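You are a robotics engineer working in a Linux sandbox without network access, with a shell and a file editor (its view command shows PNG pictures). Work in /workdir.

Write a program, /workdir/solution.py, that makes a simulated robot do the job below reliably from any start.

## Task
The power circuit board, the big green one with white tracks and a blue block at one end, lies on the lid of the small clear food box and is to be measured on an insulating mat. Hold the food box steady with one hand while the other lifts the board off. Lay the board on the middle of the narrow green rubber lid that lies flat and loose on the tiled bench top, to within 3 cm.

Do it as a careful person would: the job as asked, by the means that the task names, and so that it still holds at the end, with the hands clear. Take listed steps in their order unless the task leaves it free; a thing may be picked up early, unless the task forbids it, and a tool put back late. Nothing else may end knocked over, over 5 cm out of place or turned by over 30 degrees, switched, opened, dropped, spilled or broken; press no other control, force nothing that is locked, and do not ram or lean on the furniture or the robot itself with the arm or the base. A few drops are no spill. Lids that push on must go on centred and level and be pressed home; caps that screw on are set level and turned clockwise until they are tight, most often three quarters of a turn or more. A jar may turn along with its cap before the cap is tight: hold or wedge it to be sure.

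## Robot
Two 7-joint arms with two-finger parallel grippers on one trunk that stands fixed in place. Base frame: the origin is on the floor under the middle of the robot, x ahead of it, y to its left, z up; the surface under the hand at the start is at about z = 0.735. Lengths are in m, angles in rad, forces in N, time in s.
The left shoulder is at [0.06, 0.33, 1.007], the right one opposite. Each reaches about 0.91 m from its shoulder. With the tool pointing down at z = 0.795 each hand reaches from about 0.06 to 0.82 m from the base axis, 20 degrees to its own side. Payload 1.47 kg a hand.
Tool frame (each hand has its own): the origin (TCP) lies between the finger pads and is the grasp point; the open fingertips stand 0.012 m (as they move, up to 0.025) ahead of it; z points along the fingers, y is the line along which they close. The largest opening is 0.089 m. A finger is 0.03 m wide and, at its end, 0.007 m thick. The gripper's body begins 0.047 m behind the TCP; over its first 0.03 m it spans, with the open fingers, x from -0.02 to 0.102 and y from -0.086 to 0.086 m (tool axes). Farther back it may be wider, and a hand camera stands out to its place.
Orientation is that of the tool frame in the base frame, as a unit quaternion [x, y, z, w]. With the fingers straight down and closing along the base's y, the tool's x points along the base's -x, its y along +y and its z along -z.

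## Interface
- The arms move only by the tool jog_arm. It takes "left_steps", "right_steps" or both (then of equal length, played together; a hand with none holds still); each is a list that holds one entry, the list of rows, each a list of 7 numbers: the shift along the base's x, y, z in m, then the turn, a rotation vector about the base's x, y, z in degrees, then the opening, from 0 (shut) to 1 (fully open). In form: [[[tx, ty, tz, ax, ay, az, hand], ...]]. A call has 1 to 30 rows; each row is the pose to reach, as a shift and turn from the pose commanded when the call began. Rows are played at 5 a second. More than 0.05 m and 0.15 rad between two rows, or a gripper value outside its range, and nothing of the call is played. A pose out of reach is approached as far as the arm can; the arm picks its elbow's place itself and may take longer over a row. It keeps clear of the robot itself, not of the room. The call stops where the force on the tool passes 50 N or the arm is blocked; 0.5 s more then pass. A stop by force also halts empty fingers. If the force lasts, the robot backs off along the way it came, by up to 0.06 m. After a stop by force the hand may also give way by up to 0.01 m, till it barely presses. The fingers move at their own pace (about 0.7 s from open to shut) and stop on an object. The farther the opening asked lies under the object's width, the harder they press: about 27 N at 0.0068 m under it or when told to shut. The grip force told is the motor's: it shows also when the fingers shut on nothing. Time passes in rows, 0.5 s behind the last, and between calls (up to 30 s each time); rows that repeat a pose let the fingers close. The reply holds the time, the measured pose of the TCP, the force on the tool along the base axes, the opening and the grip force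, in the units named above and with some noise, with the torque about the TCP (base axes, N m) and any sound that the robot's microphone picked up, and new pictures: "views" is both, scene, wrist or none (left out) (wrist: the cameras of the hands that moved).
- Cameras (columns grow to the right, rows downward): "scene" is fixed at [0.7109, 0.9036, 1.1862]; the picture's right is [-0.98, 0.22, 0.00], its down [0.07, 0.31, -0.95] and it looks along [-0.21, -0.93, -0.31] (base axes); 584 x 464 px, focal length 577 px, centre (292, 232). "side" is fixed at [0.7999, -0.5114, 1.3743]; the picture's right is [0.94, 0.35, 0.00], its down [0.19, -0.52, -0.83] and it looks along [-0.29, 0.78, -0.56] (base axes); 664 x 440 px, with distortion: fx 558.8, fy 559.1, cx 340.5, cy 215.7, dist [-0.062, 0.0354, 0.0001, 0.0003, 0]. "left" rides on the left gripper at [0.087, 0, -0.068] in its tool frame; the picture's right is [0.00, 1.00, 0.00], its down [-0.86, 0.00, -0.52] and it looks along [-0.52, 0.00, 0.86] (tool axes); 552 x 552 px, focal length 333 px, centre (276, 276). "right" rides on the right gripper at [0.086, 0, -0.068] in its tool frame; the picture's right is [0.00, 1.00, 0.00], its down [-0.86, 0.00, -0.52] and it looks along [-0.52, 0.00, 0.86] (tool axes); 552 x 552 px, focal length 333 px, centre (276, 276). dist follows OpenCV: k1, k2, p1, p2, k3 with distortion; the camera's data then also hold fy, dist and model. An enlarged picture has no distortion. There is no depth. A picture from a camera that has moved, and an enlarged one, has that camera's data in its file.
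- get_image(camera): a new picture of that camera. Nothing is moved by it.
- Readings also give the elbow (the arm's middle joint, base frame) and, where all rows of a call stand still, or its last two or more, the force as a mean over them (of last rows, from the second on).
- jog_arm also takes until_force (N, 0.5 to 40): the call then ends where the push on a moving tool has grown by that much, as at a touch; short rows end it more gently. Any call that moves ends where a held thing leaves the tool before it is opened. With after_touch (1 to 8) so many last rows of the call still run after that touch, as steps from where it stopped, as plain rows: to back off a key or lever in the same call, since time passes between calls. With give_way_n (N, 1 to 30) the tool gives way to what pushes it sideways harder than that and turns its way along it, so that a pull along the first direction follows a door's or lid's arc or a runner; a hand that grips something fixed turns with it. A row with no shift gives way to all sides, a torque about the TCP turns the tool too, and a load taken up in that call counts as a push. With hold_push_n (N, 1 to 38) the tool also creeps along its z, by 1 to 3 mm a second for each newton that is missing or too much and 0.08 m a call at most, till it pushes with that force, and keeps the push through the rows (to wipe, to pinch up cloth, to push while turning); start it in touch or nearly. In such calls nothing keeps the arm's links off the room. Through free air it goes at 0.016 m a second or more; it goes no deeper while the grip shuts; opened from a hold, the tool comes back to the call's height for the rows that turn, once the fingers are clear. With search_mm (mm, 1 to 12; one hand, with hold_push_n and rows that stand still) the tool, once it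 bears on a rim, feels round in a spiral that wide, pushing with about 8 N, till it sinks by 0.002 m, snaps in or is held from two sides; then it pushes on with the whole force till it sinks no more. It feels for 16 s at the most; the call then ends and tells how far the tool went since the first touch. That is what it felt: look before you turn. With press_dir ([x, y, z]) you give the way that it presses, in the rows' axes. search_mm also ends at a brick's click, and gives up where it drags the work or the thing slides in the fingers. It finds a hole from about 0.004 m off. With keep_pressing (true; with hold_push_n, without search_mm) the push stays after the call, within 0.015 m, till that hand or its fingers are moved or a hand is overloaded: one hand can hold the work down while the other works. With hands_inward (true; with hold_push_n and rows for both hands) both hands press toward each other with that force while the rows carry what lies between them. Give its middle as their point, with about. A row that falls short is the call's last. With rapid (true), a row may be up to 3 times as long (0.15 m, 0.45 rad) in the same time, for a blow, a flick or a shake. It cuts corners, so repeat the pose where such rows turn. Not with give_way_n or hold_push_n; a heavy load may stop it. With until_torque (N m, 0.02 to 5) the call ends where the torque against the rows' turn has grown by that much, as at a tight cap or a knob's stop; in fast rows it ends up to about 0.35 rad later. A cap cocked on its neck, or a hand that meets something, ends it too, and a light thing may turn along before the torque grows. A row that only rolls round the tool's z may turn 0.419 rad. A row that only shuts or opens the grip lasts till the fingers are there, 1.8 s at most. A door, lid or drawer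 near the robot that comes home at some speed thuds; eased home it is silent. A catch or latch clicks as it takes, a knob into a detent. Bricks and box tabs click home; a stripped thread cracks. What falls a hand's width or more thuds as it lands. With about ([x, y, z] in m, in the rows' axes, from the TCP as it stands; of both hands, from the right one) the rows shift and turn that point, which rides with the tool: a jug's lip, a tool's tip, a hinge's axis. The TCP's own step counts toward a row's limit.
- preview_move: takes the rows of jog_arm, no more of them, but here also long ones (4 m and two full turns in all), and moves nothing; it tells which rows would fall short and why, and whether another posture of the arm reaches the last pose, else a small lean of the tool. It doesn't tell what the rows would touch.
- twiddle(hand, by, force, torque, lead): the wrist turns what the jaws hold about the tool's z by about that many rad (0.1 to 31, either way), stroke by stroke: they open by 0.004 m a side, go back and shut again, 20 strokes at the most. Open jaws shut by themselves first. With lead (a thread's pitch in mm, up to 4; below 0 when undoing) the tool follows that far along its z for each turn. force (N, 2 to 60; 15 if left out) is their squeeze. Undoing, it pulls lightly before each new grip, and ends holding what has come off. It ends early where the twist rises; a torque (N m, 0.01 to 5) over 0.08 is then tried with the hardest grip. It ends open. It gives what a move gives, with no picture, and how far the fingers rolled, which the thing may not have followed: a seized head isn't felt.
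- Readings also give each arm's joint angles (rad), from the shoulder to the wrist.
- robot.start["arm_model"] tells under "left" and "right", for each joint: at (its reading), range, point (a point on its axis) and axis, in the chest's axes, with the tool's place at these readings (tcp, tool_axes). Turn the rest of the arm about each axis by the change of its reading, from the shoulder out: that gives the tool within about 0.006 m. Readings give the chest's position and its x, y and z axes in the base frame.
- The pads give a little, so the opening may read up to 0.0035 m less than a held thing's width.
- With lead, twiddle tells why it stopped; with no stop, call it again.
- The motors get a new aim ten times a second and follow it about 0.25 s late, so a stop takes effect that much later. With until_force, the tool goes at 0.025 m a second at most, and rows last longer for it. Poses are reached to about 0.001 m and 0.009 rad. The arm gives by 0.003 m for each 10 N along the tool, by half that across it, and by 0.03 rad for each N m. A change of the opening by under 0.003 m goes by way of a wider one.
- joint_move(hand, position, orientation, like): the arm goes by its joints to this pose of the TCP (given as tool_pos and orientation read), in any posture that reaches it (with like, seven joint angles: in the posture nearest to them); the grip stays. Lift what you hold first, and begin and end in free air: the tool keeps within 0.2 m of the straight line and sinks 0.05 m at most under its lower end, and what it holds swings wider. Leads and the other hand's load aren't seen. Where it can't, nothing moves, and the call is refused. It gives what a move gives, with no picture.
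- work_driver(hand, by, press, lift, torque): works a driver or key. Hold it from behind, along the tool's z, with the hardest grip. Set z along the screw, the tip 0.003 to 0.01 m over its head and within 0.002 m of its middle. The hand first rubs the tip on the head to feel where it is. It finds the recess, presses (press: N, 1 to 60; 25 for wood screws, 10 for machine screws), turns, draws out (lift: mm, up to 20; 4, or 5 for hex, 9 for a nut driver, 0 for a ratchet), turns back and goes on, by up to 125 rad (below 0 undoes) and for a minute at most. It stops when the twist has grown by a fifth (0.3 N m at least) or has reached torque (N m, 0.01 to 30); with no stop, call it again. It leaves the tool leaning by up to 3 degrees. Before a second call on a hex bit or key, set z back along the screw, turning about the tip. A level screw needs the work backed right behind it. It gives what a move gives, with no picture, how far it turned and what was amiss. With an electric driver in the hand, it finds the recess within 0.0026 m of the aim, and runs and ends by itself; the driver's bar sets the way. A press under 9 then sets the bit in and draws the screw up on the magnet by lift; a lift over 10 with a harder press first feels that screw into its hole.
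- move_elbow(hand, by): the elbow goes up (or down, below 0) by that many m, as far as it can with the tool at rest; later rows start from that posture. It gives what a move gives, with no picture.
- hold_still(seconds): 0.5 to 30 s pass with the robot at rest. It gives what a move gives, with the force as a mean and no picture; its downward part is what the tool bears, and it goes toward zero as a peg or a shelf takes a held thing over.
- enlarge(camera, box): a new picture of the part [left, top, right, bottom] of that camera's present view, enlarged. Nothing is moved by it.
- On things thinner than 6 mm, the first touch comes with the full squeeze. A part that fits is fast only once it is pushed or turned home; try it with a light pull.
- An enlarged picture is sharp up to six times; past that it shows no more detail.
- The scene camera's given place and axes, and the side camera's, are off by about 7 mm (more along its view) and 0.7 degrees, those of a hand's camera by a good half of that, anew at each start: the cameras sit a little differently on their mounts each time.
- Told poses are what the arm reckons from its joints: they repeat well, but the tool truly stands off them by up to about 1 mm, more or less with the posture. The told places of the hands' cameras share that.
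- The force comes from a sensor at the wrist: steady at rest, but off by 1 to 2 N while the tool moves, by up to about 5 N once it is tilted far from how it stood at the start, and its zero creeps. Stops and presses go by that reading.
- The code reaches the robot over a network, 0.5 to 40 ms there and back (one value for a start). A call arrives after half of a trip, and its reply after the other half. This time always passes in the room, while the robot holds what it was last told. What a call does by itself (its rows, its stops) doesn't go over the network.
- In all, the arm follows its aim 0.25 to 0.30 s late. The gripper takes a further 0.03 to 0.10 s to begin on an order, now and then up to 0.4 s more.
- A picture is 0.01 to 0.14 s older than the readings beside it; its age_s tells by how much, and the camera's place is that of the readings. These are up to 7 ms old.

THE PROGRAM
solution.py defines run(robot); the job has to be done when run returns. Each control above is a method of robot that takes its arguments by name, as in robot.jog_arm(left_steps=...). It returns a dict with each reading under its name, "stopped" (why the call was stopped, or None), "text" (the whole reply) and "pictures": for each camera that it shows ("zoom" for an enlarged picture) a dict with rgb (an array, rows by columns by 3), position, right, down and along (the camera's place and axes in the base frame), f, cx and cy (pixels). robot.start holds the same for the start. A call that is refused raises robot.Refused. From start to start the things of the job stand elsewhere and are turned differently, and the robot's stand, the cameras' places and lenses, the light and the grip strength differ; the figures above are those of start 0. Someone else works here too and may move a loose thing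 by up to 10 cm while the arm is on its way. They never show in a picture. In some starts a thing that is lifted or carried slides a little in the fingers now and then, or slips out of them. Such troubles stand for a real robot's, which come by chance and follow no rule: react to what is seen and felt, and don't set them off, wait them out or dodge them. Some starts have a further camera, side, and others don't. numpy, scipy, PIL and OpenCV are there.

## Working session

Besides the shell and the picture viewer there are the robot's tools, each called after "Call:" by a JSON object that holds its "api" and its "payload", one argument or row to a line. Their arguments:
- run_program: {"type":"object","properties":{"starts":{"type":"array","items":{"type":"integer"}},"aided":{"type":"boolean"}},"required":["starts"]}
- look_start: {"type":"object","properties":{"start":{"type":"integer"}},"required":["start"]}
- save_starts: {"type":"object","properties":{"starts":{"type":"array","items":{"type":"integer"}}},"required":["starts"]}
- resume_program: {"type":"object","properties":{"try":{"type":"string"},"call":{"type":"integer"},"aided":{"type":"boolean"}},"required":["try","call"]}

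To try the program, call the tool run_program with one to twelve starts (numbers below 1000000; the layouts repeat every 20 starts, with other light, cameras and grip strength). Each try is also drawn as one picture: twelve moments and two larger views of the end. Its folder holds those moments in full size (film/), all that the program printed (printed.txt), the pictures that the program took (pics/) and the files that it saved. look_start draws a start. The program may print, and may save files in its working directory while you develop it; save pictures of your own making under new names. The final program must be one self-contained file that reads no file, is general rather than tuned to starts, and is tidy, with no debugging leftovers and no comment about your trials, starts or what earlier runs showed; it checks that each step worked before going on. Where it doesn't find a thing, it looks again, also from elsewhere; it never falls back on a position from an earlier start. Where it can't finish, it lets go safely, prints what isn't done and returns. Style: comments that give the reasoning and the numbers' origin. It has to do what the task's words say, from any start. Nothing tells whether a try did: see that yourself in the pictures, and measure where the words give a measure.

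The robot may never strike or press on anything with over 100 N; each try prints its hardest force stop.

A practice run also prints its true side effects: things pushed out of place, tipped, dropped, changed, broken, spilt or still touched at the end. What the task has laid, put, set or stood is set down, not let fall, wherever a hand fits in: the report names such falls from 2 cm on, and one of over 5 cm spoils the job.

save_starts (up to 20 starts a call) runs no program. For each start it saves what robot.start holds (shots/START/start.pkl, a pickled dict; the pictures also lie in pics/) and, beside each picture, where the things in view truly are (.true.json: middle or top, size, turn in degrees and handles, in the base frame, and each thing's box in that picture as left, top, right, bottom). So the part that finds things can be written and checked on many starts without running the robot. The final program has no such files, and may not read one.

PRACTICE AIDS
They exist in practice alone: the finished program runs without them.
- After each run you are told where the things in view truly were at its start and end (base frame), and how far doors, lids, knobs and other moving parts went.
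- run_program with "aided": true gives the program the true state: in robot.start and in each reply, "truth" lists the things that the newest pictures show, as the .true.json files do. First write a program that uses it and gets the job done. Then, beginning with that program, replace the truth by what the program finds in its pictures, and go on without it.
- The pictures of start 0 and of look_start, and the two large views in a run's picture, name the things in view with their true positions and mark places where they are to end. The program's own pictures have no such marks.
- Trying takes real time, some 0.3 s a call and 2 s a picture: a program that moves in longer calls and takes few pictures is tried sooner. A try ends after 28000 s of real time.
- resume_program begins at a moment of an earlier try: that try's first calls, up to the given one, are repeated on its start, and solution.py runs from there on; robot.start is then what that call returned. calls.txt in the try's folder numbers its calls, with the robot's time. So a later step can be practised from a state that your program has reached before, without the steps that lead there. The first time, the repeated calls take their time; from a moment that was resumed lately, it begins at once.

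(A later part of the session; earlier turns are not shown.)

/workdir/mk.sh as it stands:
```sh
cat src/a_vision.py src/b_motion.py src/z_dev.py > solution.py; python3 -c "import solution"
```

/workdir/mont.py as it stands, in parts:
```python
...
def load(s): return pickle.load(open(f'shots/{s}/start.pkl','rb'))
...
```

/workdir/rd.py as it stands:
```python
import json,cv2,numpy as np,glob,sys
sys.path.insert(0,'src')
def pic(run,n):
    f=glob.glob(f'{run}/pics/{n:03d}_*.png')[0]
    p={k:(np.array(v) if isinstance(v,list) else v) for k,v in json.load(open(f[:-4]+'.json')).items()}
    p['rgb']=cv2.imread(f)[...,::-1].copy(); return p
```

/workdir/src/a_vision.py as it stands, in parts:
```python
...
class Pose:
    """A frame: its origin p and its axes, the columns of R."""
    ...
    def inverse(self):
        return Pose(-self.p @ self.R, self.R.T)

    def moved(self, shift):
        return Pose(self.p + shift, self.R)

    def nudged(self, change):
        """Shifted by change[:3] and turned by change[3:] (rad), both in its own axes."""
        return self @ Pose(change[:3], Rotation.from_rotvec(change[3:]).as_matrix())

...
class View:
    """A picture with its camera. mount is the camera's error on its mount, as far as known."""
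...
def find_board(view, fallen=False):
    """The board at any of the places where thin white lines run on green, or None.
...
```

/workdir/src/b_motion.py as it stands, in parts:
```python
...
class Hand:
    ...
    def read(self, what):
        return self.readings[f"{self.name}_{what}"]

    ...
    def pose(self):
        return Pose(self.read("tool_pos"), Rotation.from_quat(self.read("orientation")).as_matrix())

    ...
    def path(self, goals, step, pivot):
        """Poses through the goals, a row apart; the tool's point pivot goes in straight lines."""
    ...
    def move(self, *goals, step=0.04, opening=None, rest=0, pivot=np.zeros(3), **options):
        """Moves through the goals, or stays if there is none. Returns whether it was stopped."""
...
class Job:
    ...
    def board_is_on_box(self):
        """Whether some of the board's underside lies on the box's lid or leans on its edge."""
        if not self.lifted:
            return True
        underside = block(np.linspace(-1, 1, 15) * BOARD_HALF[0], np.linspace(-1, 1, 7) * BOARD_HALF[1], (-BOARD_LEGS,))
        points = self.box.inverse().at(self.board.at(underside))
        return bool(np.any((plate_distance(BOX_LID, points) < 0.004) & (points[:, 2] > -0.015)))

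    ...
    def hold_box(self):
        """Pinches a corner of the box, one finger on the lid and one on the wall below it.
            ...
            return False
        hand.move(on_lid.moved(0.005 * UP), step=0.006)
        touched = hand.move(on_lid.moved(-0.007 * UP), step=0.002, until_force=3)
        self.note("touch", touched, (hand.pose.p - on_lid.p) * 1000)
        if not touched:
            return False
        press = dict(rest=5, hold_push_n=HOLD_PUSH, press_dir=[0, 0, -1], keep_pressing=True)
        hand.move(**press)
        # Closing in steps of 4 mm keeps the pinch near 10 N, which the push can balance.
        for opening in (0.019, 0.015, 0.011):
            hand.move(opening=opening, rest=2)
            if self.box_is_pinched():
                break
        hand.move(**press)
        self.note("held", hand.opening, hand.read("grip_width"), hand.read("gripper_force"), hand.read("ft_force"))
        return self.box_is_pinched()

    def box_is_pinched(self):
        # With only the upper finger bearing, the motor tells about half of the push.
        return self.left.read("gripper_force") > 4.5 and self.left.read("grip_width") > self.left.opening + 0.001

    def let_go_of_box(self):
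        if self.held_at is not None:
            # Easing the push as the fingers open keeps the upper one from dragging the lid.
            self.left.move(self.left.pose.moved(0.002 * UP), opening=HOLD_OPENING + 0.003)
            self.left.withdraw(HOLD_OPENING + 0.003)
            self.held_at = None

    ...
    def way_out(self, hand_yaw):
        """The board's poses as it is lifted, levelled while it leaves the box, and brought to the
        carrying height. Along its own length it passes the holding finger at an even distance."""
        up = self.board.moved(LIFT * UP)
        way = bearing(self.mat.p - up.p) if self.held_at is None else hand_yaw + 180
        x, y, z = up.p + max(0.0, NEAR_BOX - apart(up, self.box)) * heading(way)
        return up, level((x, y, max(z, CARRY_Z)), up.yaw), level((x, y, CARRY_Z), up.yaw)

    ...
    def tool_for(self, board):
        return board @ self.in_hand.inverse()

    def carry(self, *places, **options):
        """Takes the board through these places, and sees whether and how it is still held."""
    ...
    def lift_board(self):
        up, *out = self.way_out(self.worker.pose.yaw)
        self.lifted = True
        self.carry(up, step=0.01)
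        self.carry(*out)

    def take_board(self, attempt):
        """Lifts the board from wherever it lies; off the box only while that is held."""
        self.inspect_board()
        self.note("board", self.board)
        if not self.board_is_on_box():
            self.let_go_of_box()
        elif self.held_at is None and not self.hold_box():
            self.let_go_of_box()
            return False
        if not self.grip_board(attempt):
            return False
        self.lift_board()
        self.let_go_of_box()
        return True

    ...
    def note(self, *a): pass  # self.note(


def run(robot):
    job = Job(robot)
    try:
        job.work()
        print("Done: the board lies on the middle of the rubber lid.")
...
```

```bash
cd /workdir; python3 - <<'E'
s=open('src/b_motion.py').read()
i=s.index("        # Closing in steps of 4 mm"); j=s.index("    def let_go_of_box")
s=s[:i]+'''        # Closing in steps of 3.5 mm keeps the pinch under 15 N, which the push can balance. The
        # motor tells the mean of both fingers: 2.2 N while the upper one bears the push alone.
        for opening in (0.019, 0.0155, 0.012):
            hand.move(opening=opening, rest=2)
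            hand.move(**press)
            self.note("held", hand.opening, hand.read("grip_width"), hand.read("gripper_force"), hand.read("ft_force"))
            if hand.read("gripper_force") > 6.5:
                break
        return self.box_is_held()

    def box_is_held(self):
        return self.left.read("gripper_force") > 4

'''+s[j:]
s=s.replace('''        if not self.board_is_on_box():
            self.let_go_of_box()
        elif self.held_at is None and not self.hold_box():
            self.let_go_of_box()
            return False
''','''        on_box = self.board_is_on_box()
        if not (on_box and self.box_is_held()):
            self.let_go_of_box()
            if on_box and not self.hold_box():
                self.let_go_of_box()
                return False
''')
s=s.replace('''        return self.left.read("gripper_force") > 4
''','''        return self.held_at is not None and self.left.read("gripper_force") > 4
''')
s=s.replace('''        self.carry(up, step=0.01)
''','''        self.carry(up, step=0.01)
        self.note("hold", self.left.read("grip_width"), self.left.read("gripper_force"), self.left.read("ft_force")[2])
''')
open('src/b_motion.py','w').write(s)
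E
cat > src/y_inject.py <<'E'


# ===== dev: injected drop =====
import os as _os
_S = int(_os.getcwd().split("start")[-1]) if "start" in _os.getcwd() else 0
_lift = Job.lift_board
def _lift_drop(self):
    if getattr(self, "_did", False): return _lift(self)
    self._did = True
    d = 0.02 + 0.0015 * (_S % 100)
    up, out, low = self.way_out(self.worker.pose.yaw)
    self.lifted = True
    self.carry(up, step=0.01)
    h = self.worker
    way = (out.p - up.p) / np.linalg.norm(out.p - up.p)
    n = max(1, int(round(d / 0.035)))
    poses = [self.tool_for(up.moved(way * d * k / n)) for k in range(1, n + 3)]
    rows = h.rows(poses)
    for r in rows["right_steps"][0][n - 1:]: r[6] = 0.85
    h.readings.update(self.robot.jog_arm(**rows))
    self.board = h.pose @ self.in_hand
    self.note("inject", d)
    raise Dropped
Job.lift_board = _lift_drop
E
cat src/a_vision.py src/b_motion.py src/y_inject.py src/z_dev.py > solution.py; python3 -c "import solution"; head -c 600 runs/012_start19/printed.txt; ls runs/012_start19
```

```text
The board slipped out of the fingers; it is picked up again.
Done: the board lies on the middle of the rubber lid.
calls.txt
film
film.png
log.txt
pics
printed.txt
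solution.py
```

Call:
{"api": "run_program", "payload": {
  "starts": [110,221,333,444,555,666,777,888],
  "aided": true
}}

```text
start 110: the program ran to its end; ended at 112 s after 108 calls; force stops 0; side effects: none; picture: runs/013_start110/film.png
truly, at the start (base frame, m): small food box middle [0.805, 0.056, 0.797], turned -112.0 degrees; power circuit board middle [0.794, 0.061, 0.829], turned -77.0 degrees; spare green lid middle [0.37, 0.287, 0.737], turned 152.0 degrees; soldering gun plug middle [0.518, -0.075, 0.773], turned -99.0 degrees; power strip switch middle [0.549, -0.08, 0.765], turned to 12.0 degrees (shut -12.0, open 12.0); soldering gun cord middle [0.579, -0.071, 0.758]; power strip middle [0.597, -0.087, 0.748], turned -99.0 degrees; steel cap middle [0.691, -0.227, 0.743], turned -90.0 degrees; steel wire middle [0.747, -0.15, 0.782], turned -90.0 degrees; red analogue probe middle [0.731, -0.116, 0.784], turned -161.0 degrees; red multimeter probe middle [0.67, 0.065, 0.739], turned 70.0 degrees; thermostat middle [0.74, -0.236, 0.79], turned -55.0 degrees; black analogue probe middle [0.753, -0.022, 0.784], turned 122.0 degrees; paper scrap middle [0.766, -0.031, 0.78], its own corners [[0.731, -0.018, 0.78], [0.744, -0.061, 0.78], [0.802, -0.044, 0.78], [0.789, -0.001, 0.78]], 100% lying open; fan plug middle [0.722, -0.305, 0.769], turned -100.0 degrees; screw middle [0.802, -0.138, 0.799], turned 140.0 degrees
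truly, at the end (base frame, m): small food box middle [0.805, 0.054, 0.797], turned -113.0 degrees; power circuit board middle [0.37, 0.288, 0.751], turned 62.0 degrees; spare green lid middle [0.37, 0.287, 0.737], turned 152.0 degrees; soldering gun plug middle [0.518, -0.075, 0.773], turned -99.0 degrees; power strip switch middle [0.549, -0.08, 0.765], turned to 12.0 degrees (shut -12.0, open 12.0); black clip lead middle [0.669, 0.142, 0.752]; red clip lead middle [0.667, 0.128, 0.75]; soldering gun cord middle [0.579, -0.071, 0.758]; red multimeter probe middle [0.669, 0.066, 0.739], turned 70.0 degrees; green carrier bag middle [0.608, 0.587, 0.762]; crocodile clip middle [0.72, 0.112, 0.782], turned -40.0 degrees; red clip jaw middle [0.719, 0.113, 0.787], turned to -0.0 degrees (shut 0.0, open 28.0); key scrap board middle [0.625, 0.505, 0.746], turned -80.0 degrees; power strip middle [0.597, -0.087, 0.748], turned -99.0 degrees; yellow scrap board middle [0.648, 0.528, 0.758], turned -58.0 degrees; crocodile clip middle [0.735, 0.128, 0.782], turned 10.0 degrees
truly, parts that move: power strip switch turns from -12 (shut) to 12 (open) degrees: 12 at the start, 12 to 12 on the way, 12 at the end; black clip jaw turns from 0 (shut) to 28 (open) degrees: -0 at the start, -0 to -0 on the way, -0 at the end; red clip jaw turns from 0 (shut) to 28 (open) degrees: -0 at the start, -0 to -0 on the way, -0 at the end; soldering gun trigger slides from 0 (shut) to 4 (open) mm: -0 at the start, -0 to -0 on the way, -0 at the end; combination pliers handle turns from 0 (shut) to 32 (open) degrees: -0 at the start, -0 to 0.6 on the way, 0.6 at the end; long nose pliers handle turns from 0 (shut) to 32 (open) degrees: 0 at the start, 0 to 0 on the way, 0 at the end
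The board slipped out of the fingers; it is picked up again.
The board slipped out of the fingers; it is picked up again.
Done: the board lies on the middle of the rubber lid.

start 221: the program ran to its end; ended at 141 s after 151 calls; force stops 0; side effects: none; picture: runs/013_start221/film.png
truly, at the start (base frame, m): small food box middle [0.855, 0.056, 0.797], turned -112.0 degrees; power circuit board middle [0.844, 0.061, 0.829], turned -77.0 degrees; spare green lid middle [0.496, 0.272, 0.737], turned 4.0 degrees; soldering gun plug middle [0.568, -0.075, 0.773], turned -99.0 degrees; power strip switch middle [0.599, -0.08, 0.765], turned to 12.0 degrees (shut -12.0, open 12.0); soldering gun cord middle [0.629, -0.071, 0.758]; power strip middle [0.647, -0.087, 0.748], turned -99.0 degrees; black clip lead middle [0.719, 0.142, 0.752]; red clip lead middle [0.717, 0.128, 0.75]
truly, at the end (base frame, m): small food box middle [0.855, 0.056, 0.797], turned -112.0 degrees; power circuit board middle [0.844, 0.061, 0.829], turned -77.0 degrees; spare green lid middle [0.496, 0.272, 0.737], turned 4.0 degrees; black multimeter lead middle [0.803, 0.206, 0.776]; black multimeter probe middle [0.829, 0.178, 0.784], turned 1.0 degrees; solder spool middle [0.836, 0.276, 0.79], turned -70.0 degrees; display circuit board middle [0.848, 0.215, 0.785], turned -95.0 degrees; black clip jaw middle [0.784, 0.128, 0.787], turned to -0.0 degrees (shut 0.0, open 28.0); long nose pliers middle [0.829, 0.319, 0.785], turned -98.0 degrees; crocodile clip middle [0.785, 0.128, 0.782], turned 10.0 degrees; red clip jaw middle [0.769, 0.113, 0.787], turned to -0.0 degrees (shut 0.0, open 28.0); crocodile clip middle [0.77, 0.112, 0.782], turned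 -40.0 degrees; red multimeter lead middle [0.809, 0.133, 0.774]; front stand clip middle [0.898, 0.32, 0.837], turned to -0.0 degrees (shut 0.0, open 28.0); long nose pliers handle middle [0.815, 0.34, 0.785], turned to 0.0 degrees (shut 0.0, open 32.0); soldering gun trigger middle [0.888, -0.047, 0.835], slid to -0.0 (shut 0.0, open 0.004)
truly, parts that move: power strip switch turns from -12 (shut) to 12 (open) degrees: 12 at the start, 12 to 12 on the way, 12 at the end; black clip jaw turns from 0 (shut) to 28 (open) degrees: -0 at the start, -0 to -0 on the way, -0 at the end; red clip jaw turns from 0 (shut) to 28 (open) degrees: -0 at the start, -0 to -0 on the way, -0 at the end; front stand clip turns from 0 (shut) to 28 (open) degrees: -0 at the start, -0 to -0 on the way, -0 at the end; soldering gun trigger slides from 0 (shut) to 4 (open) mm: -0 at the start, -0 to -0 on the way, -0 at the end; combination pliers handle turns from 0 (shut) to 32 (open) degrees: -0 at the start, -0 to -0 on the way, -0 at the end; long nose pliers handle turns from 0 (shut) to 32 (open) degrees: 0 at the start, 0 to 0 on the way, 0 at the end
Not done: the board does not lie on the middle of the rubber lid. The board has still to be laid on the middle of the rubber lid.

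start 333: the program ran to its end; ended at 91 s after 89 calls; force stops 0; side effects: none; picture: runs/013_start333/film.png
truly, at the start (base frame, m): small food box middle [0.805, 0.056, 0.797], turned -112.0 degrees; power circuit board middle [0.794, 0.061, 0.829], turned -77.0 degrees; spare green lid middle [0.4, 0.137, 0.737], turned -90.0 degrees; soldering gun plug middle [0.518, -0.075, 0.773], turned -99.0 degrees; power strip switch middle [0.549, -0.08, 0.765], turned to 12.0 degrees (shut -12.0, open 12.0); soldering gun cord middle [0.579, -0.071, 0.758]; power strip middle [0.597, -0.087, 0.748], turned -99.0 degrees; red analogue probe middle [0.731, -0.116, 0.784], turned -161.0 degrees; steel wire middle [0.747, -0.15, 0.782], turned -90.0 degrees; steel cap middle [0.691, -0.227, 0.743], turned -90.0 degrees; thermostat middle [0.74, -0.236, 0.79], turned -55.0 degrees; red multimeter probe middle [0.67, 0.065, 0.739], turned 70.0 degrees; black analogue probe middle [0.753, -0.022, 0.784], turned 122.0 degrees; paper scrap middle [0.766, -0.031, 0.78], its own corners [[0.731, -0.018, 0.78], [0.744, -0.061, 0.78], [0.802, -0.044, 0.78], [0.789, -0.001, 0.78]], 100% lying open; brass fitting middle [0.793, -0.197, 0.798], turned -67.0 degrees; fan plug middle [0.722, -0.305, 0.769], turned -100.0 degrees
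truly, at the end (base frame, m): small food box middle [0.806, 0.053, 0.797], turned -112.0 degrees; power circuit board middle [0.4, 0.137, 0.751], turned 1.0 degrees; spare green lid middle [0.4, 0.137, 0.737], turned -90.0 degrees; soldering gun plug middle [0.518, -0.075, 0.773], turned -99.0 degrees; power strip switch middle [0.549, -0.08, 0.765], turned to 12.0 degrees (shut -12.0, open 12.0); soldering gun cord middle [0.579, -0.071, 0.758]; power strip middle [0.597, -0.087, 0.748], turned -99.0 degrees; red multimeter probe middle [0.67, 0.065, 0.739], turned 70.0 degrees; red clip lead middle [0.667, 0.128, 0.75]; black clip lead middle [0.669, 0.142, 0.752]; green carrier bag middle [0.608, 0.587, 0.762]; key scrap board middle [0.625, 0.505, 0.746], turned -80.0 degrees; yellow scrap board middle [0.648, 0.528, 0.758], turned -58.0 degrees
truly, parts that move: power strip switch turns from -12 (shut) to 12 (open) degrees: 12 at the start, 12 to 12 on the way, 12 at the end; black clip jaw turns from 0 (shut) to 28 (open) degrees: -0 at the start, -0 to -0 on the way, -0 at the end; red clip jaw turns from 0 (shut) to 28 (open) degrees: -0 at the start, -0 to -0 on the way, -0 at the end; front stand clip turns from 0 (shut) to 28 (open) degrees: -0 at the start, -0 to -0 on the way, -0 at the end; soldering gun trigger slides from 0 (shut) to 4 (open) mm: -0 at the start, -0 to -0 on the way, -0 at the end; combination pliers handle turns from 0 (shut) to 32 (open) degrees: -0 at the start, -0 to -0 on the way, -0 at the end
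The board slipped out of the fingers; it is picked up again.
Done: the board lies on the middle of the rubber lid.

start 444: the program ran to its end; ended at 113 s after 107 calls; force stops 0; side effects: none; picture: runs/013_start444/film.png
truly, at the start (base frame, m): small food box middle [0.805, 0.056, 0.797], turned -112.0 degrees; power circuit board middle [0.794, 0.061, 0.829], turned -77.0 degrees; spare green lid middle [0.365, 0.212, 0.737], turned -166.0 degrees; soldering gun plug middle [0.518, -0.075, 0.773], turned -99.0 degrees; power strip switch middle [0.549, -0.08, 0.765], turned to 12.0 degrees (shut -12.0, open 12.0); soldering gun cord middle [0.579, -0.071, 0.758]; power strip middle [0.597, -0.087, 0.748], turned -99.0 degrees; red analogue probe middle [0.731, -0.116, 0.784], turned -161.0 degrees; red multimeter probe middle [0.67, 0.065, 0.739], turned 70.0 degrees; steel wire middle [0.747, -0.15, 0.782], turned -90.0 degrees; steel cap middle [0.691, -0.227, 0.743], turned -90.0 degrees; black clip lead middle [0.669, 0.142, 0.752]; red clip lead middle [0.667, 0.128, 0.75]; key scrap board middle [0.625, 0.505, 0.746], turned -80.0 degrees; thermostat middle [0.74, -0.236, 0.79], turned -55.0 degrees; black analogue probe middle [0.753, -0.022, 0.784], turned 122.0 degrees
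truly, at the end (base frame, m): small food box middle [0.808, 0.056, 0.797], turned -110.0 degrees; power circuit board middle [0.364, 0.212, 0.751], turned -76.0 degrees; spare green lid middle [0.365, 0.212, 0.737], turned -166.0 degrees; soldering gun plug middle [0.518, -0.075, 0.773], turned -99.0 degrees; power strip switch middle [0.549, -0.08, 0.765], turned to 12.0 degrees (shut -12.0, open 12.0); soldering gun cord middle [0.579, -0.071, 0.758]; power strip middle [0.597, -0.087, 0.748], turned -99.0 degrees; red clip lead middle [0.667, 0.128, 0.75]; black clip lead middle [0.669, 0.142, 0.752]; red multimeter probe middle [0.684, 0.059, 0.739], turned 61.0 degrees; crocodile clip middle [0.72, 0.112, 0.782], turned -40.0 degrees; red clip jaw middle [0.719, 0.113, 0.787], turned to -0.0 degrees (shut 0.0, open 28.0); green carrier bag middle [0.608, 0.587, 0.762]; key scrap board middle [0.625, 0.505, 0.746], turned -80.0 degrees; yellow scrap board middle [0.648, 0.528, 0.758], turned -58.0 degrees; crocodile clip middle [0.735, 0.128, 0.782], turned 10.0 degrees
truly, parts that move: power strip switch turns from -12 (shut) to 12 (open) degrees: 12 at the start, 12 to 12 on the way, 12 at the end; long nose pliers handle turns from 0 (shut) to 32 (open) degrees: 0 at the start, 0 to 0 on the way, 0 at the end; red clip jaw turns from 0 (shut) to 28 (open) degrees: -0 at the start, -0 to -0 on the way, -0 at the end; black clip jaw turns from 0 (shut) to 28 (open) degrees: -0 at the start, -0 to -0 on the way, -0 at the end; front stand clip turns from 0 (shut) to 28 (open) degrees: -0 at the start, -0 to -0 on the way, -0 at the end; soldering gun trigger slides from 0 (shut) to 4 (open) mm: -0 at the start, -0 to -0 on the way, -0 at the end; combination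 pliers handle turns from 0 (shut) to 32 (open) degrees: -0 at the start, -0 to 0.6 on the way, 0.6 at the end
The board slipped out of the fingers; it is picked up again.
The board slipped out of the fingers; it is picked up again.
Done: the board lies on the middle of the rubber lid.

start 555: the program ran to its end; ended at 95 s after 91 calls; force stops 0; side effects: none; picture: runs/013_start555/film.png
truly, at the start (base frame, m): small food box middle [0.805, 0.056, 0.797], turned -112.0 degrees; power circuit board middle [0.794, 0.061, 0.829], turned -77.0 degrees; spare green lid middle [0.341, 0.084, 0.737], turned -30.0 degrees; soldering gun plug middle [0.518, -0.075, 0.773], turned -99.0 degrees; power strip switch middle [0.549, -0.08, 0.765], turned to 12.0 degrees (shut -12.0, open 12.0); soldering gun cord middle [0.579, -0.071, 0.758]; power strip middle [0.597, -0.087, 0.748], turned -99.0 degrees; black clip lead middle [0.669, 0.142, 0.752]; steel cap middle [0.691, -0.227, 0.743], turned -90.0 degrees; red clip lead middle [0.667, 0.128, 0.75]; thermostat middle [0.74, -0.236, 0.79], turned -55.0 degrees; steel wire middle [0.747, -0.15, 0.782], turned -90.0 degrees; red clip jaw middle [0.719, 0.113, 0.787], turned to -0.0 degrees (shut 0.0, open 28.0); crocodile clip middle [0.72, 0.112, 0.782], turned -40.0 degrees; red analogue probe middle [0.731, -0.116, 0.784], turned -161.0 degrees; fan plug middle [0.722, -0.305, 0.769], turned -100.0 degrees
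truly, at the end (base frame, m): small food box middle [0.805, 0.056, 0.797], turned -112.0 degrees; power circuit board middle [0.345, 0.086, 0.751], turned -120.0 degrees; spare green lid middle [0.341, 0.084, 0.737], turned -30.0 degrees; soldering gun plug middle [0.518, -0.075, 0.773], turned -99.0 degrees; black clip lead middle [0.669, 0.142, 0.752]; red clip lead middle [0.667, 0.128, 0.75]; power strip switch middle [0.549, -0.08, 0.765], turned to 12.0 degrees (shut -12.0, open 12.0); soldering gun cord middle [0.579, -0.071, 0.758]; fan cord middle [0.622, -0.487, 0.742]; crocodile clip middle [0.72, 0.112, 0.782], turned -40.0 degrees; red clip jaw middle [0.719, 0.113, 0.787], turned to -0.0 degrees (shut 0.0, open 28.0); red multimeter probe middle [0.687, 0.057, 0.739], turned 59.0 degrees; crocodile clip middle [0.735, 0.128, 0.782], turned 10.0 degrees; black clip jaw middle [0.734, 0.128, 0.787], turned to -0.0 degrees (shut 0.0, open 28.0); power strip middle [0.597, -0.087, 0.748], turned -99.0 degrees; black multimeter lead middle [0.753, 0.206, 0.776]
truly, parts that move: power strip switch turns from -12 (shut) to 12 (open) degrees: 12 at the start, 12 to 12 on the way, 12 at the end; red clip jaw turns from 0 (shut) to 28 (open) degrees: -0 at the start, -0 to -0 on the way, -0 at the end; black clip jaw turns from 0 (shut) to 28 (open) degrees: -0 at the start, -0 to -0 on the way, -0 at the end; front stand clip turns from 0 (shut) to 28 (open) degrees: -0 at the start, -0 to -0 on the way, -0 at the end; soldering gun trigger slides from 0 (shut) to 4 (open) mm: -0 at the start, -0 to -0 on the way, -0 at the end; combination pliers handle turns from 0 (shut) to 32 (open) degrees: -0 at the start, -0 to 0.6 on the way, 0.6 at the end; long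 nose pliers handle turns from 0 (shut) to 32 (open) degrees: 0 at the start, 0 to 0 on the way, 0 at the end
The board slipped out of the fingers; it is picked up again.
Done: the board lies on the middle of the rubber lid.

start 666: the program ran to its end; ended at 92 s after 91 calls; force stops 0; side effects: none; picture: runs/013_start666/film.png
truly, at the start (base frame, m): small food box middle [0.855, 0.056, 0.797], turned -112.0 degrees; power circuit board middle [0.844, 0.061, 0.829], turned -77.0 degrees; spare green lid middle [0.488, 0.116, 0.737], turned 172.0 degrees; soldering gun plug middle [0.568, -0.075, 0.773], turned -99.0 degrees; power strip switch middle [0.599, -0.08, 0.765], turned to 12.0 degrees (shut -12.0, open 12.0); soldering gun cord middle [0.629, -0.071, 0.758]; power strip middle [0.647, -0.087, 0.748], turned -99.0 degrees; steel cap middle [0.741, -0.227, 0.743], turned -90.0 degrees; steel wire middle [0.797, -0.15, 0.782], turned -90.0 degrees; red analogue probe middle [0.781, -0.116, 0.784], turned -161.0 degrees; thermostat middle [0.79, -0.236, 0.79], turned -55.0 degrees; red multimeter probe middle [0.72, 0.065, 0.739], turned 70.0 degrees; fan plug middle [0.772, -0.305, 0.769], turned -100.0 degrees; black analogue probe middle [0.803, -0.022, 0.784], turned 122.0 degrees; socket block middle [0.772, -0.305, 0.747], turned -100.0 degrees; paper scrap middle [0.816, -0.031, 0.78], its own corners [[0.781, -0.018, 0.78], [0.794, -0.061, 0.78], [0.852, -0.044, 0.78], [0.839, -0.001, 0.78]], 100% lying open
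truly, at the end (base frame, m): small food box middle [0.856, 0.055, 0.797], turned -112.0 degrees; power circuit board middle [0.488, 0.115, 0.751], turned -98.0 degrees; spare green lid middle [0.488, 0.116, 0.737], turned 172.0 degrees; soldering gun plug middle [0.568, -0.075, 0.773], turned -99.0 degrees; power strip switch middle [0.599, -0.08, 0.765], turned to 12.0 degrees (shut -12.0, open 12.0); soldering gun cord middle [0.629, -0.071, 0.758]; power strip middle [0.647, -0.087, 0.748], turned -99.0 degrees; red clip lead middle [0.717, 0.128, 0.75]; red multimeter probe middle [0.743, 0.057, 0.739], turned 56.0 degrees; black clip lead middle [0.719, 0.142, 0.752]; red clip jaw middle [0.769, 0.113, 0.787], turned to -0.0 degrees (shut 0.0, open 28.0); crocodile clip middle [0.77, 0.112, 0.782], turned -40.0 degrees; crocodile clip middle [0.785, 0.128, 0.782], turned 10.0 degrees; black clip jaw middle [0.784, 0.128, 0.787], turned to -0.0 degrees (shut 0.0, open 28.0); black analogue probe middle [0.803, -0.022, 0.784], turned 122.0 degrees; red analogue probe middle [0.781, -0.116, 0.784], turned -161.0 degrees
truly, parts that move: power strip switch turns from -12 (shut) to 12 (open) degrees: 12 at the start, 12 to 12 on the way, 12 at the end; black clip jaw turns from 0 (shut) to 28 (open) degrees: -0 at the start, -0 to -0 on the way, -0 at the end; red clip jaw turns from 0 (shut) to 28 (open) degrees: -0 at the start, -0 to -0 on the way, -0 at the end; soldering gun trigger slides from 0 (shut) to 4 (open) mm: -0 at the start, -0 to -0 on the way, -0 at the end; front stand clip turns from 0 (shut) to 28 (open) degrees: -0 at the start, -0 to -0 on the way, -0 at the end; combination pliers handle turns from 0 (shut) to 32 (open) degrees: -0 at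 the start, -0 to 0.6 on the way, 0.6 at the end
The board slipped out of the fingers; it is picked up again.
Done: the board lies on the middle of the rubber lid.

start 777: the program ran to its end; ended at 91 s after 89 calls; force stops 0; side effects: none; picture: runs/013_start777/film.png
truly, at the start (base frame, m): small food box middle [0.805, 0.056, 0.797], turned -112.0 degrees; power circuit board middle [0.794, 0.061, 0.829], turned -77.0 degrees; spare green lid middle [0.471, 0.264, 0.737], turned 98.0 degrees; soldering gun plug middle [0.518, -0.075, 0.773], turned -99.0 degrees; black clip lead middle [0.669, 0.142, 0.752]; power strip switch middle [0.549, -0.08, 0.765], turned to 12.0 degrees (shut -12.0, open 12.0); red clip lead middle [0.667, 0.128, 0.75]; red clip jaw middle [0.719, 0.113, 0.787], turned to -0.0 degrees (shut 0.0, open 28.0); soldering gun cord middle [0.579, -0.071, 0.758]; crocodile clip middle [0.72, 0.112, 0.782], turned -40.0 degrees; black clip jaw middle [0.734, 0.128, 0.787], turned to -0.0 degrees (shut 0.0, open 28.0); crocodile clip middle [0.735, 0.128, 0.782], turned 10.0 degrees; black multimeter lead middle [0.753, 0.206, 0.776]; black multimeter probe middle [0.779, 0.178, 0.784], turned 1.0 degrees; power strip middle [0.597, -0.087, 0.748], turned -99.0 degrees; long nose pliers middle [0.779, 0.319, 0.785], turned -98.0 degrees
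truly, at the end (base frame, m): small food box middle [0.806, 0.056, 0.797], turned -113.0 degrees; power circuit board middle [0.472, 0.27, 0.751], turned -172.0 degrees; spare green lid middle [0.471, 0.264, 0.737], turned 98.0 degrees; key scrap board middle [0.625, 0.505, 0.746], turned -80.0 degrees; yellow scrap board middle [0.648, 0.528, 0.758], turned -58.0 degrees; green carrier bag middle [0.608, 0.587, 0.762]; black clip lead middle [0.669, 0.142, 0.752]; red clip lead middle [0.667, 0.128, 0.75]; fan cord middle [0.622, -0.487, 0.742]; brown scrap board middle [0.63, 0.61, 0.746], turned -115.0 degrees; long nose pliers middle [0.779, 0.319, 0.785], turned -98.0 degrees; long nose pliers handle middle [0.765, 0.34, 0.785], turned to 0.0 degrees (shut 0.0, open 32.0); black multimeter lead middle [0.753, 0.206, 0.776]; crocodile clip middle [0.72, 0.112, 0.782], turned -40.0 degrees; red clip jaw middle [0.719, 0.113, 0.787], turned to -0.0 degrees (shut 0.0, open 28.0)
truly, parts that move: power strip switch turns from -12 (shut) to 12 (open) degrees: 12 at the start, 12 to 12 on the way, 12 at the end; red clip jaw turns from 0 (shut) to 28 (open) degrees: -0 at the start, -0 to -0 on the way, -0 at the end; black clip jaw turns from 0 (shut) to 28 (open) degrees: -0 at the start, -0 to -0 on the way, -0 at the end; long nose pliers handle turns from 0 (shut) to 32 (open) degrees: 0 at the start, 0 to 0 on the way, 0 at the end; soldering gun trigger slides from 0 (shut) to 4 (open) mm: -0 at the start, -0 to -0 on the way, -0 at the end; front stand clip turns from 0 (shut) to 28 (open) degrees: -0 at the start, -0 to -0 on the way, -0 at the end; combination pliers handle turns from 0 (shut) to 32 (open) degrees: -0 at the start, -0 to 0.6 on the way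, 0.6 at the end
The board slipped out of the fingers; it is picked up again.
Done: the board lies on the middle of the rubber lid.

start 888: the program ran to its end; ended at 105 s after 104 calls; force stops 0; side effects: none; picture: runs/013_start888/film.png
truly, at the start (base frame, m): small food box middle [0.805, 0.056, 0.797], turned -112.0 degrees; power circuit board middle [0.794, 0.061, 0.829], turned -77.0 degrees; spare green lid middle [0.32, 0.17, 0.737], turned -45.0 degrees; soldering gun plug middle [0.518, -0.075, 0.773], turned -99.0 degrees; power strip switch middle [0.549, -0.08, 0.765], turned to 12.0 degrees (shut -12.0, open 12.0); black clip lead middle [0.669, 0.142, 0.752]; soldering gun cord middle [0.579, -0.071, 0.758]; red clip lead middle [0.667, 0.128, 0.75]; power strip middle [0.597, -0.087, 0.748], turned -99.0 degrees; red clip jaw middle [0.719, 0.113, 0.787], turned to -0.0 degrees (shut 0.0, open 28.0); crocodile clip middle [0.72, 0.112, 0.782], turned -40.0 degrees; black clip jaw middle [0.734, 0.128, 0.787], turned to -0.0 degrees (shut 0.0, open 28.0); crocodile clip middle [0.735, 0.128, 0.782], turned 10.0 degrees; red multimeter probe middle [0.67, 0.065, 0.739], turned 70.0 degrees; black multimeter lead middle [0.753, 0.206, 0.776]; black multimeter probe middle [0.779, 0.178, 0.784], turned 1.0 degrees
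truly, at the end (base frame, m): small food box middle [0.806, 0.055, 0.797], turned -112.0 degrees; power circuit board middle [0.32, 0.17, 0.751], turned -135.0 degrees; spare green lid middle [0.32, 0.17, 0.737], turned -45.0 degrees; soldering gun plug middle [0.518, -0.075, 0.773], turned -99.0 degrees; fan cord middle [0.622, -0.487, 0.742]
truly, parts that move: power strip switch turns from -12 (shut) to 12 (open) degrees: 12 at the start, 12 to 12 on the way, 12 at the end; red clip jaw turns from 0 (shut) to 28 (open) degrees: -0 at the start, -0 to -0 on the way, -0 at the end; black clip jaw turns from 0 (shut) to 28 (open) degrees: -0 at the start, -0 to -0 on the way, -0 at the end; front stand clip turns from 0 (shut) to 28 (open) degrees: -0 at the start, -0 to -0 on the way, -0 at the end; soldering gun trigger slides from 0 (shut) to 4 (open) mm: -0 at the start, -0 to -0 on the way, -0 at the end; combination pliers handle turns from 0 (shut) to 32 (open) degrees: -0 at the start, -0 to 0.6 on the way, 0.6 at the end; long nose pliers handle turns from 0 (shut) to 32 (open) degrees: 0 at the start, 0 to 0 on the way, 0 at the end
The board slipped out of the fingers; it is picked up again.
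The board slipped out of the fingers; it is picked up again.
Done: the board lies on the middle of the rubber lid.
```

```bash
cd /workdir; sh sm.sh 013
```

```text
== runs/013_start110
m4/0.7 e0.3,-1.8,1.0 | m4/0.5 e-1.3,-0.3,1.8 | touch T -1.5 | held 0.019 0.0216 6.3 | held 0.0155 0.0208 11.2 | grip right 60.12 | 58.5 inject 0.035 | 58.5 DROPPED (0.690 0.039 0.870 y12 t0.6) err -92.8 -19.3 32.3 y-0.1 | board (0.781 0.057 0.839 y12 t0.7) | grip right 60.36 | 72.3 hold 0.0203 9.8 6 | stopped jog_arm stopped in row 7 (right hand): the held thing left the tool; the commanded pose is now the measured one | 74.5 DROPPED (0.606 0.023 0.833 y12 t0.4) err -106.7 -20.8 25.5 y2.6 | board (0.705 0.042 0.805 y9 t51.5) | grip right 32.46 | 89.9 hold 0.0195 7.6 6.3 | lay 151 151 0 | matNone | matNone | chk 1.122 -0.07689
== runs/013_start221
m4/1.1 e0.4,-0.6,3.5 | m4/1.7 e-2.4,-1.5,7.9 | touch F -7.3 | touch F -6.7 | touch F -7.4 | touch F -6.1 | touch F -6.9 | touch F -7.1 | touch F -7.4 | touch F -5.7 | touch F -6.9 | touch F -7.3
== runs/013_start333
m4/0.9 e1.4,-0.3,3.4 | m4/2.1 e0.4,-0.8,-2.5 | touch T 3.2 | held 0.019 0.0228 10.5 | grip right 60.19 | 57.2 inject 0.0695 | 57.2 DROPPED (0.659 0.030 0.867 y12 t0.4) err -88.6 -28.4 34.5 y-8.7 | board (0.746 0.056 0.829 y25 t22.3) | grip right 40.31 | 71.5 hold 0.0223 8.5 6.2 | lay 90.61 90.61 0 | matNone | chk 0.4637 0.1461
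== runs/013_start444
m4/0.6 e0.4,-1.0,2.1 | m4/0.5 e-1.7,-1.8,0.5 | touch T -0.9 | held 0.019 0.0225 7.3 | grip right 60.36 | 60.1 inject 0.086 | 60.1 DROPPED (0.625 0.022 0.869 y12 t0.6) err -63.8 -52.9 77.5 y25.4 | board (0.681 0.074 0.789 y-13 t43.3) | grip right 28.73 | stopped jog_arm stopped in row 4 (right hand): the held thing left the tool; the commanded pose is now the measured one | 79.6 DROPPED (0.681 0.074 0.819 y-13 t43.5) err -16.2 0.7 27.8 y-0.5 | board (0.689 0.072 0.789 y-13 t43.8) | grip right 28.23 | 94.1 hold 0.0213 4.2 5.7 | SLID 96.1 [-2.2 -0. -5.2] 3.401 | lay 14.31 14.31 0 | SLID 104.8 [ 0.2 -0.3 -2.1] 5.482 | chk 0.7234 0.4392
== runs/013_start555
m4/0.3 e-1.8,-1.3,1.4 | m4/1.1 e-0.1,0.7,2.1 | touch T -2.4 | held 0.019 0.0201 3 | held 0.0155 0.0201 7.4 | grip right 60.07 | 54.5 inject 0.1025 | 54.5 DROPPED (0.626 0.025 0.871 y13 t0.6) err -36.1 -43.9 95.1 y10.7 | board (0.657 0.070 0.777 y1 t27.9) | grip left 32.09 | 79.0 hold 0.064 21.8 -1 | lay -30.41 -30.41 0 | SLID 83.8 [ 0. -0.6 -3.7] 3.497 | chk 5.024 -0.1838
== runs/013_start666
m4/0.5 e-1.1,-0.3,2.2 | m4/0.6 e-0.1,0.8,1.4 | touch T -1.8 | held 0.019 0.0212 5.7 | held 0.0155 0.0196 9.2 | grip right 59.88 | 55.9 inject 0.119 | 55.9 DROPPED (0.651 0.021 0.870 y13 t0.2) err -85.4 -22.1 78.8 y16.6 | board (0.730 0.043 0.790 y-4 t43.6) | grip right 28.39 | 71.9 hold 0.0189 6.6 6.1 | lay -8.87 -8.87 0 | chk 1.85 -0.1678
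== runs/013_start777
m4/0.6 e0.7,1.5,2.1 | m4/0.8 e-0.1,-0.6,2.3 | touch T -2.5 | held 0.019 0.0219 7.7 | grip right 60.11 | 52.7 inject 0.1355 | 52.7 DROPPED (0.596 0.018 0.871 y13 t0.6) err -60.2 3.6 98.0 y26.5 | board (0.652 0.015 0.775 y-15 t23.9) | grip left 36.12 | 76.9 hold 0.0639 27.8 -1.5 | materr[1.3, 7.0] | lay -80.99 -80.99 0 | materr[1.8, 6.9] | materr[1.8, 6.8] | chk 6.467 -0.1934
== runs/013_start888
m4/0.6 e1.5,-2.0,0.6 | m4/0.7 e-0.1,-0.1,0.8 | touch T -0.5 | held 0.019 0.022 7.8 | grip right 59.98 | 53.3 inject 0.152 | 53.3 DROPPED (0.572 0.013 0.870 y12 t0.6) err -54.6 -27.2 109.1 y4.4 | board (0.626 0.040 0.761 y7 t3.3) | grip left 56.81 | stopped jog_arm stopped in row 4 (left hand): the held thing left the tool; the commanded pose is now the measured one | 77.9 DROPPED (0.627 0.038 0.789 y8 t3.7) err 0.6 0.1 28.8 y-0.4 | board (0.627 0.037 0.760 y8 t3.1) | grip left 56.99 | 90.4 hold 0.0641 28.1 -0.9 | SLID 91.5 [ 0.3 0.2 -5.3] 2.089 | lay -44.63 -44.63 0 | chk 0.6426 -0.3788
```

```bash
cd /workdir; cat > t9.py <<'E'
from rd import *
import pickle,os
from a_vision import *
from multiprocessing import Pool
def job(run):
    out={'left':[],'right':[]}
    for f in sorted(glob.glob(run+'/pics/*.png'))[4:20]:
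        n=int(os.path.basename(f)[:3]); cam=f[:-4].split('_')[-1]
        if cam not in out or len(out[cam])>=4: continue
        p=pic(run,n)
        if not (p['position'][0]>0.5 and p['position'][2]<1.13): continue
        s=find_board(View(p))
        if s and np.linalg.norm(s.view.camera.p-s.pose.p)<0.3:
            loc=s.view.camera.inverse()@s.pose
            out[cam].append((s.view.told.p,s.view.told.R,loc.p,loc.R,s.share))
    return run,out
runs=sorted(glob.glob('runs/01[0-3]_start*'))
with Pool(4) as P: pickle.dump(P.map(job,runs),open('v/cal.pkl','wb'))
E
time python3 t9.py; cat > t10.py <<'E'
from rd import *
import pickle
from a_vision import *
D=pickle.load(open('v/cal.pkl','rb'))
def solve(groups,vs=(0.0006,0.005),ms=(0.003,0.003,0.005,0.007),loss='linear'):
    mount_spread=np.r_[ms[:3],[ms[3]]*3]; view_spread=np.r_[[vs[0]]*3,[vs[1]]*3]
    g=groups[0][0]; first=Pose(g[0],g[1])@Pose(g[2],g[3])
    def misses(x):
        x=x.reshape(-1,6); b=first.nudged(x[0]).inverse()
        gaps=[b@Pose(s[0],s[1]).nudged(m)@Pose(s[2],s[3]) for m,G in zip(x[1:],groups) for s in G]
        return np.array([np.r_[g.p,Rotation.from_matrix(g.R).as_rotvec()] for g in gaps])
    x=least_squares(lambda x:np.r_[(misses(x)/view_spread).ravel(),(x[6:].reshape(-1,6)/mount_spread).ravel()],np.zeros(6+6*len(groups)),loss=loss).x
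    return first.nudged(x[:6]),misses(x)
def truth(p):
    return np.array([0.794 if p[0]<0.82 else 0.844, 0.011+0.05*round((p[1]-0.011)/0.05),0.839])
E={k:[] for k in 'LRJ'}
for run,o in D:
    if len(o['left'])<4 or len(o['right'])<4: print(run,len(o['left']),len(o['right'])); continue
    for k,G in zip('LRJ',([o['left']],[o['right']],[o['left'],o['right']])):
        b,m=solve(G); E[k].append(np.r_[1000*(b.p-truth(b.p)),1000*np.linalg.norm(m[:,:3],axis=1).max()])
    if '221' in run: print(run,[np.round(E[k][-1],1) for k in 'LRJ'],[round(s[4],2) for s in o['right']]); print((m*1000).round(1))
for k in E:
    a=np.array(E[k]); print(k,len(a),a.mean(0).round(1),a.std(0).round(1),a.min(0).round(1),a.max(0).round(1))
E
python3 t10.py
```

```text
runs/013_start221 [array([ 0.5, -0.7,  1.9,  1.2]), array([-2.2, -1.4,  6.4,  1.7]), array([-0.3, -0.1,  3.8,  2.4])] [np.float64(0.89), np.float64(1.0), np.float64(0.92), np.float64(0.92)]
[[ 0.3  0.2 -0.3 -2.  -4.   2.6]
 [ 0.1  0.1 -0.7 -1.9  0.9 -1. ]
 [-0.8  0.8 -0.6  1.3  2.2  3.8]
 [ 0.5 -0.8  0.9  1.2  0.5  1.3]
 [-0.2  1.8 -0.5 -5.9 -4.3 -1.1]
 [-0.8 -2.   1.   2.5  5.4 -5.9]
 [ 0.1 -0.8  0.1 -5.2  0.1 -0.1]
 [ 0.8  0.6  0.1 10.2 -0.8  0.4]]
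L 27 [-0.1 -1.2  0.2  0.9] [1.  1.1 1.1 0.3] [-2.2 -3.4 -3.2  0.3] [1.5 1.4 2.  1.7]
R 27 [-0.9 -0.3  0.5  0.9] [1.3 0.9 1.6 0.4] [-3.4 -2.1 -3.9  0.5] [1.6 1.8 6.4 2.2]
J 27 [-0.7 -0.6  0.7  1.5] [1.1 0.7 1.2 0.4] [-2.9 -2.  -1.7  0.8] [1.3 0.5 3.8 2.5]
real	1m49.589s
user	3m30.327s
sys	0m0.223s
```

```bash
cd /workdir; cat >> t10.py <<'E'
import os
rows=[]
for run,o in D:
    ages=[]
    for f in sorted(glob.glob(run+'/pics/*.json'))[4:40]:
        if 'true' in f: continue
        j=json.load(open(f))
        for s in o['left']+o['right']:
            if np.allclose(j['position'],s[0],atol=1e-7): ages.append((j.get('age_s'),j['f'],j['cx'],j.get('dist')));break
    bl,ml=solve([o['left']]); br,mr=solve([o['right']])
    rows.append((run[5:],round(np.linalg.norm(ml[:,:3],axis=1).max()*1e3,1),round(np.linalg.norm(mr[:,:3],axis=1).max()*1e3,1),[a[0] for a in ages][:8],ages[-1][1:]))
for r in sorted(rows,key=lambda r:r[2])[:4]+sorted(rows,key=lambda r:r[2])[-6:]: print(r)
for vs in ((0.0006,0.005),(0.0006,0.002),(0.001,0.003),(0.0004,0.01),(0.0015,0.005)):
    a=np.array([1000*(b.p-truth(b.p)) for b in (solve([o['left'],o['right']],vs)[0] for run,o in D)]); print(vs,a.mean(0).round(1),a.std(0).round(2),abs(a).max(0).round(1))
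E
python3 t10.py | tail -15
```

```text
('011_start10', np.float64(0.6), np.float64(0.5), [0.015, 0.042, 0.033, 0.03, 0.014, 0.017, 0.034, 0.013], (332.7, 276.0, None))
('012_start16', np.float64(0.5), np.float64(0.5), [0.038, 0.044, 0.018, 0.021, 0.032, 0.019, 0.025, 0.028], (332.7, 276.0, None))
('013_start110', np.float64(0.8), np.float64(0.5), [0.025, 0.054, 0.033, 0.045, 0.052, 0.048, 0.037, 0.043], (332.7, 276.0, None))
('013_start444', np.float64(0.6), np.float64(0.5), [0.037, 0.028, 0.043, 0.049, 0.034, 0.023, 0.037, 0.048], (332.7, 276.0, None))
('013_start555', np.float64(0.3), np.float64(1.1), [0.046, 0.04, 0.037, 0.028, 0.045, 0.035, 0.047, 0.031], (332.7, 276.0, None))
('012_start17', np.float64(1.2), np.float64(1.2), [0.114, 0.115, 0.1, 0.092, 0.113, 0.112, 0.106, 0.114], (332.7, 276.0, None))
('010_start2', np.float64(0.6), np.float64(1.3), [0.082, 0.081, 0.1, 0.105, 0.099, 0.1, 0.1, 0.096], (332.7, 276.0, None))
('012_start13', np.float64(0.7), np.float64(1.3), [0.049, 0.053, 0.022, 0.027, 0.026, 0.025, 0.046, 0.052], (332.7, 276.0, None))
('013_start221', np.float64(1.2), np.float64(1.7), [0.124, 0.134, 0.124, 0.113, 0.135, 0.113, 0.131, 0.115], (332.7, 276.0, None))
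('013_start333', np.float64(0.9), np.float64(2.2), [0.098, 0.117, 0.101, 0.117, 0.112, 0.122, 0.101, 0.116], (332.7, 276.0, None))
(0.0006, 0.005) [-0.7 -0.6  0.7] [1.07 0.66 1.24] [2.9 2.  3.8]
(0.0006, 0.002) [-0.7 -0.6  0.7] [1.07 0.66 1.24] [2.9 2.  3.8]
(0.001, 0.003) [-0.7 -0.6  0.7] [1.02 0.67 1.19] [2.6 2.  3.7]
(0.0004, 0.01) [-0.7 -0.6  0.7] [1.1  0.66 1.26] [2.9 2.  3.8]
(0.0015, 0.005) [-0.7 -0.6  0.7] [0.98 0.69 1.15] [2.6 1.9 3.5]
```

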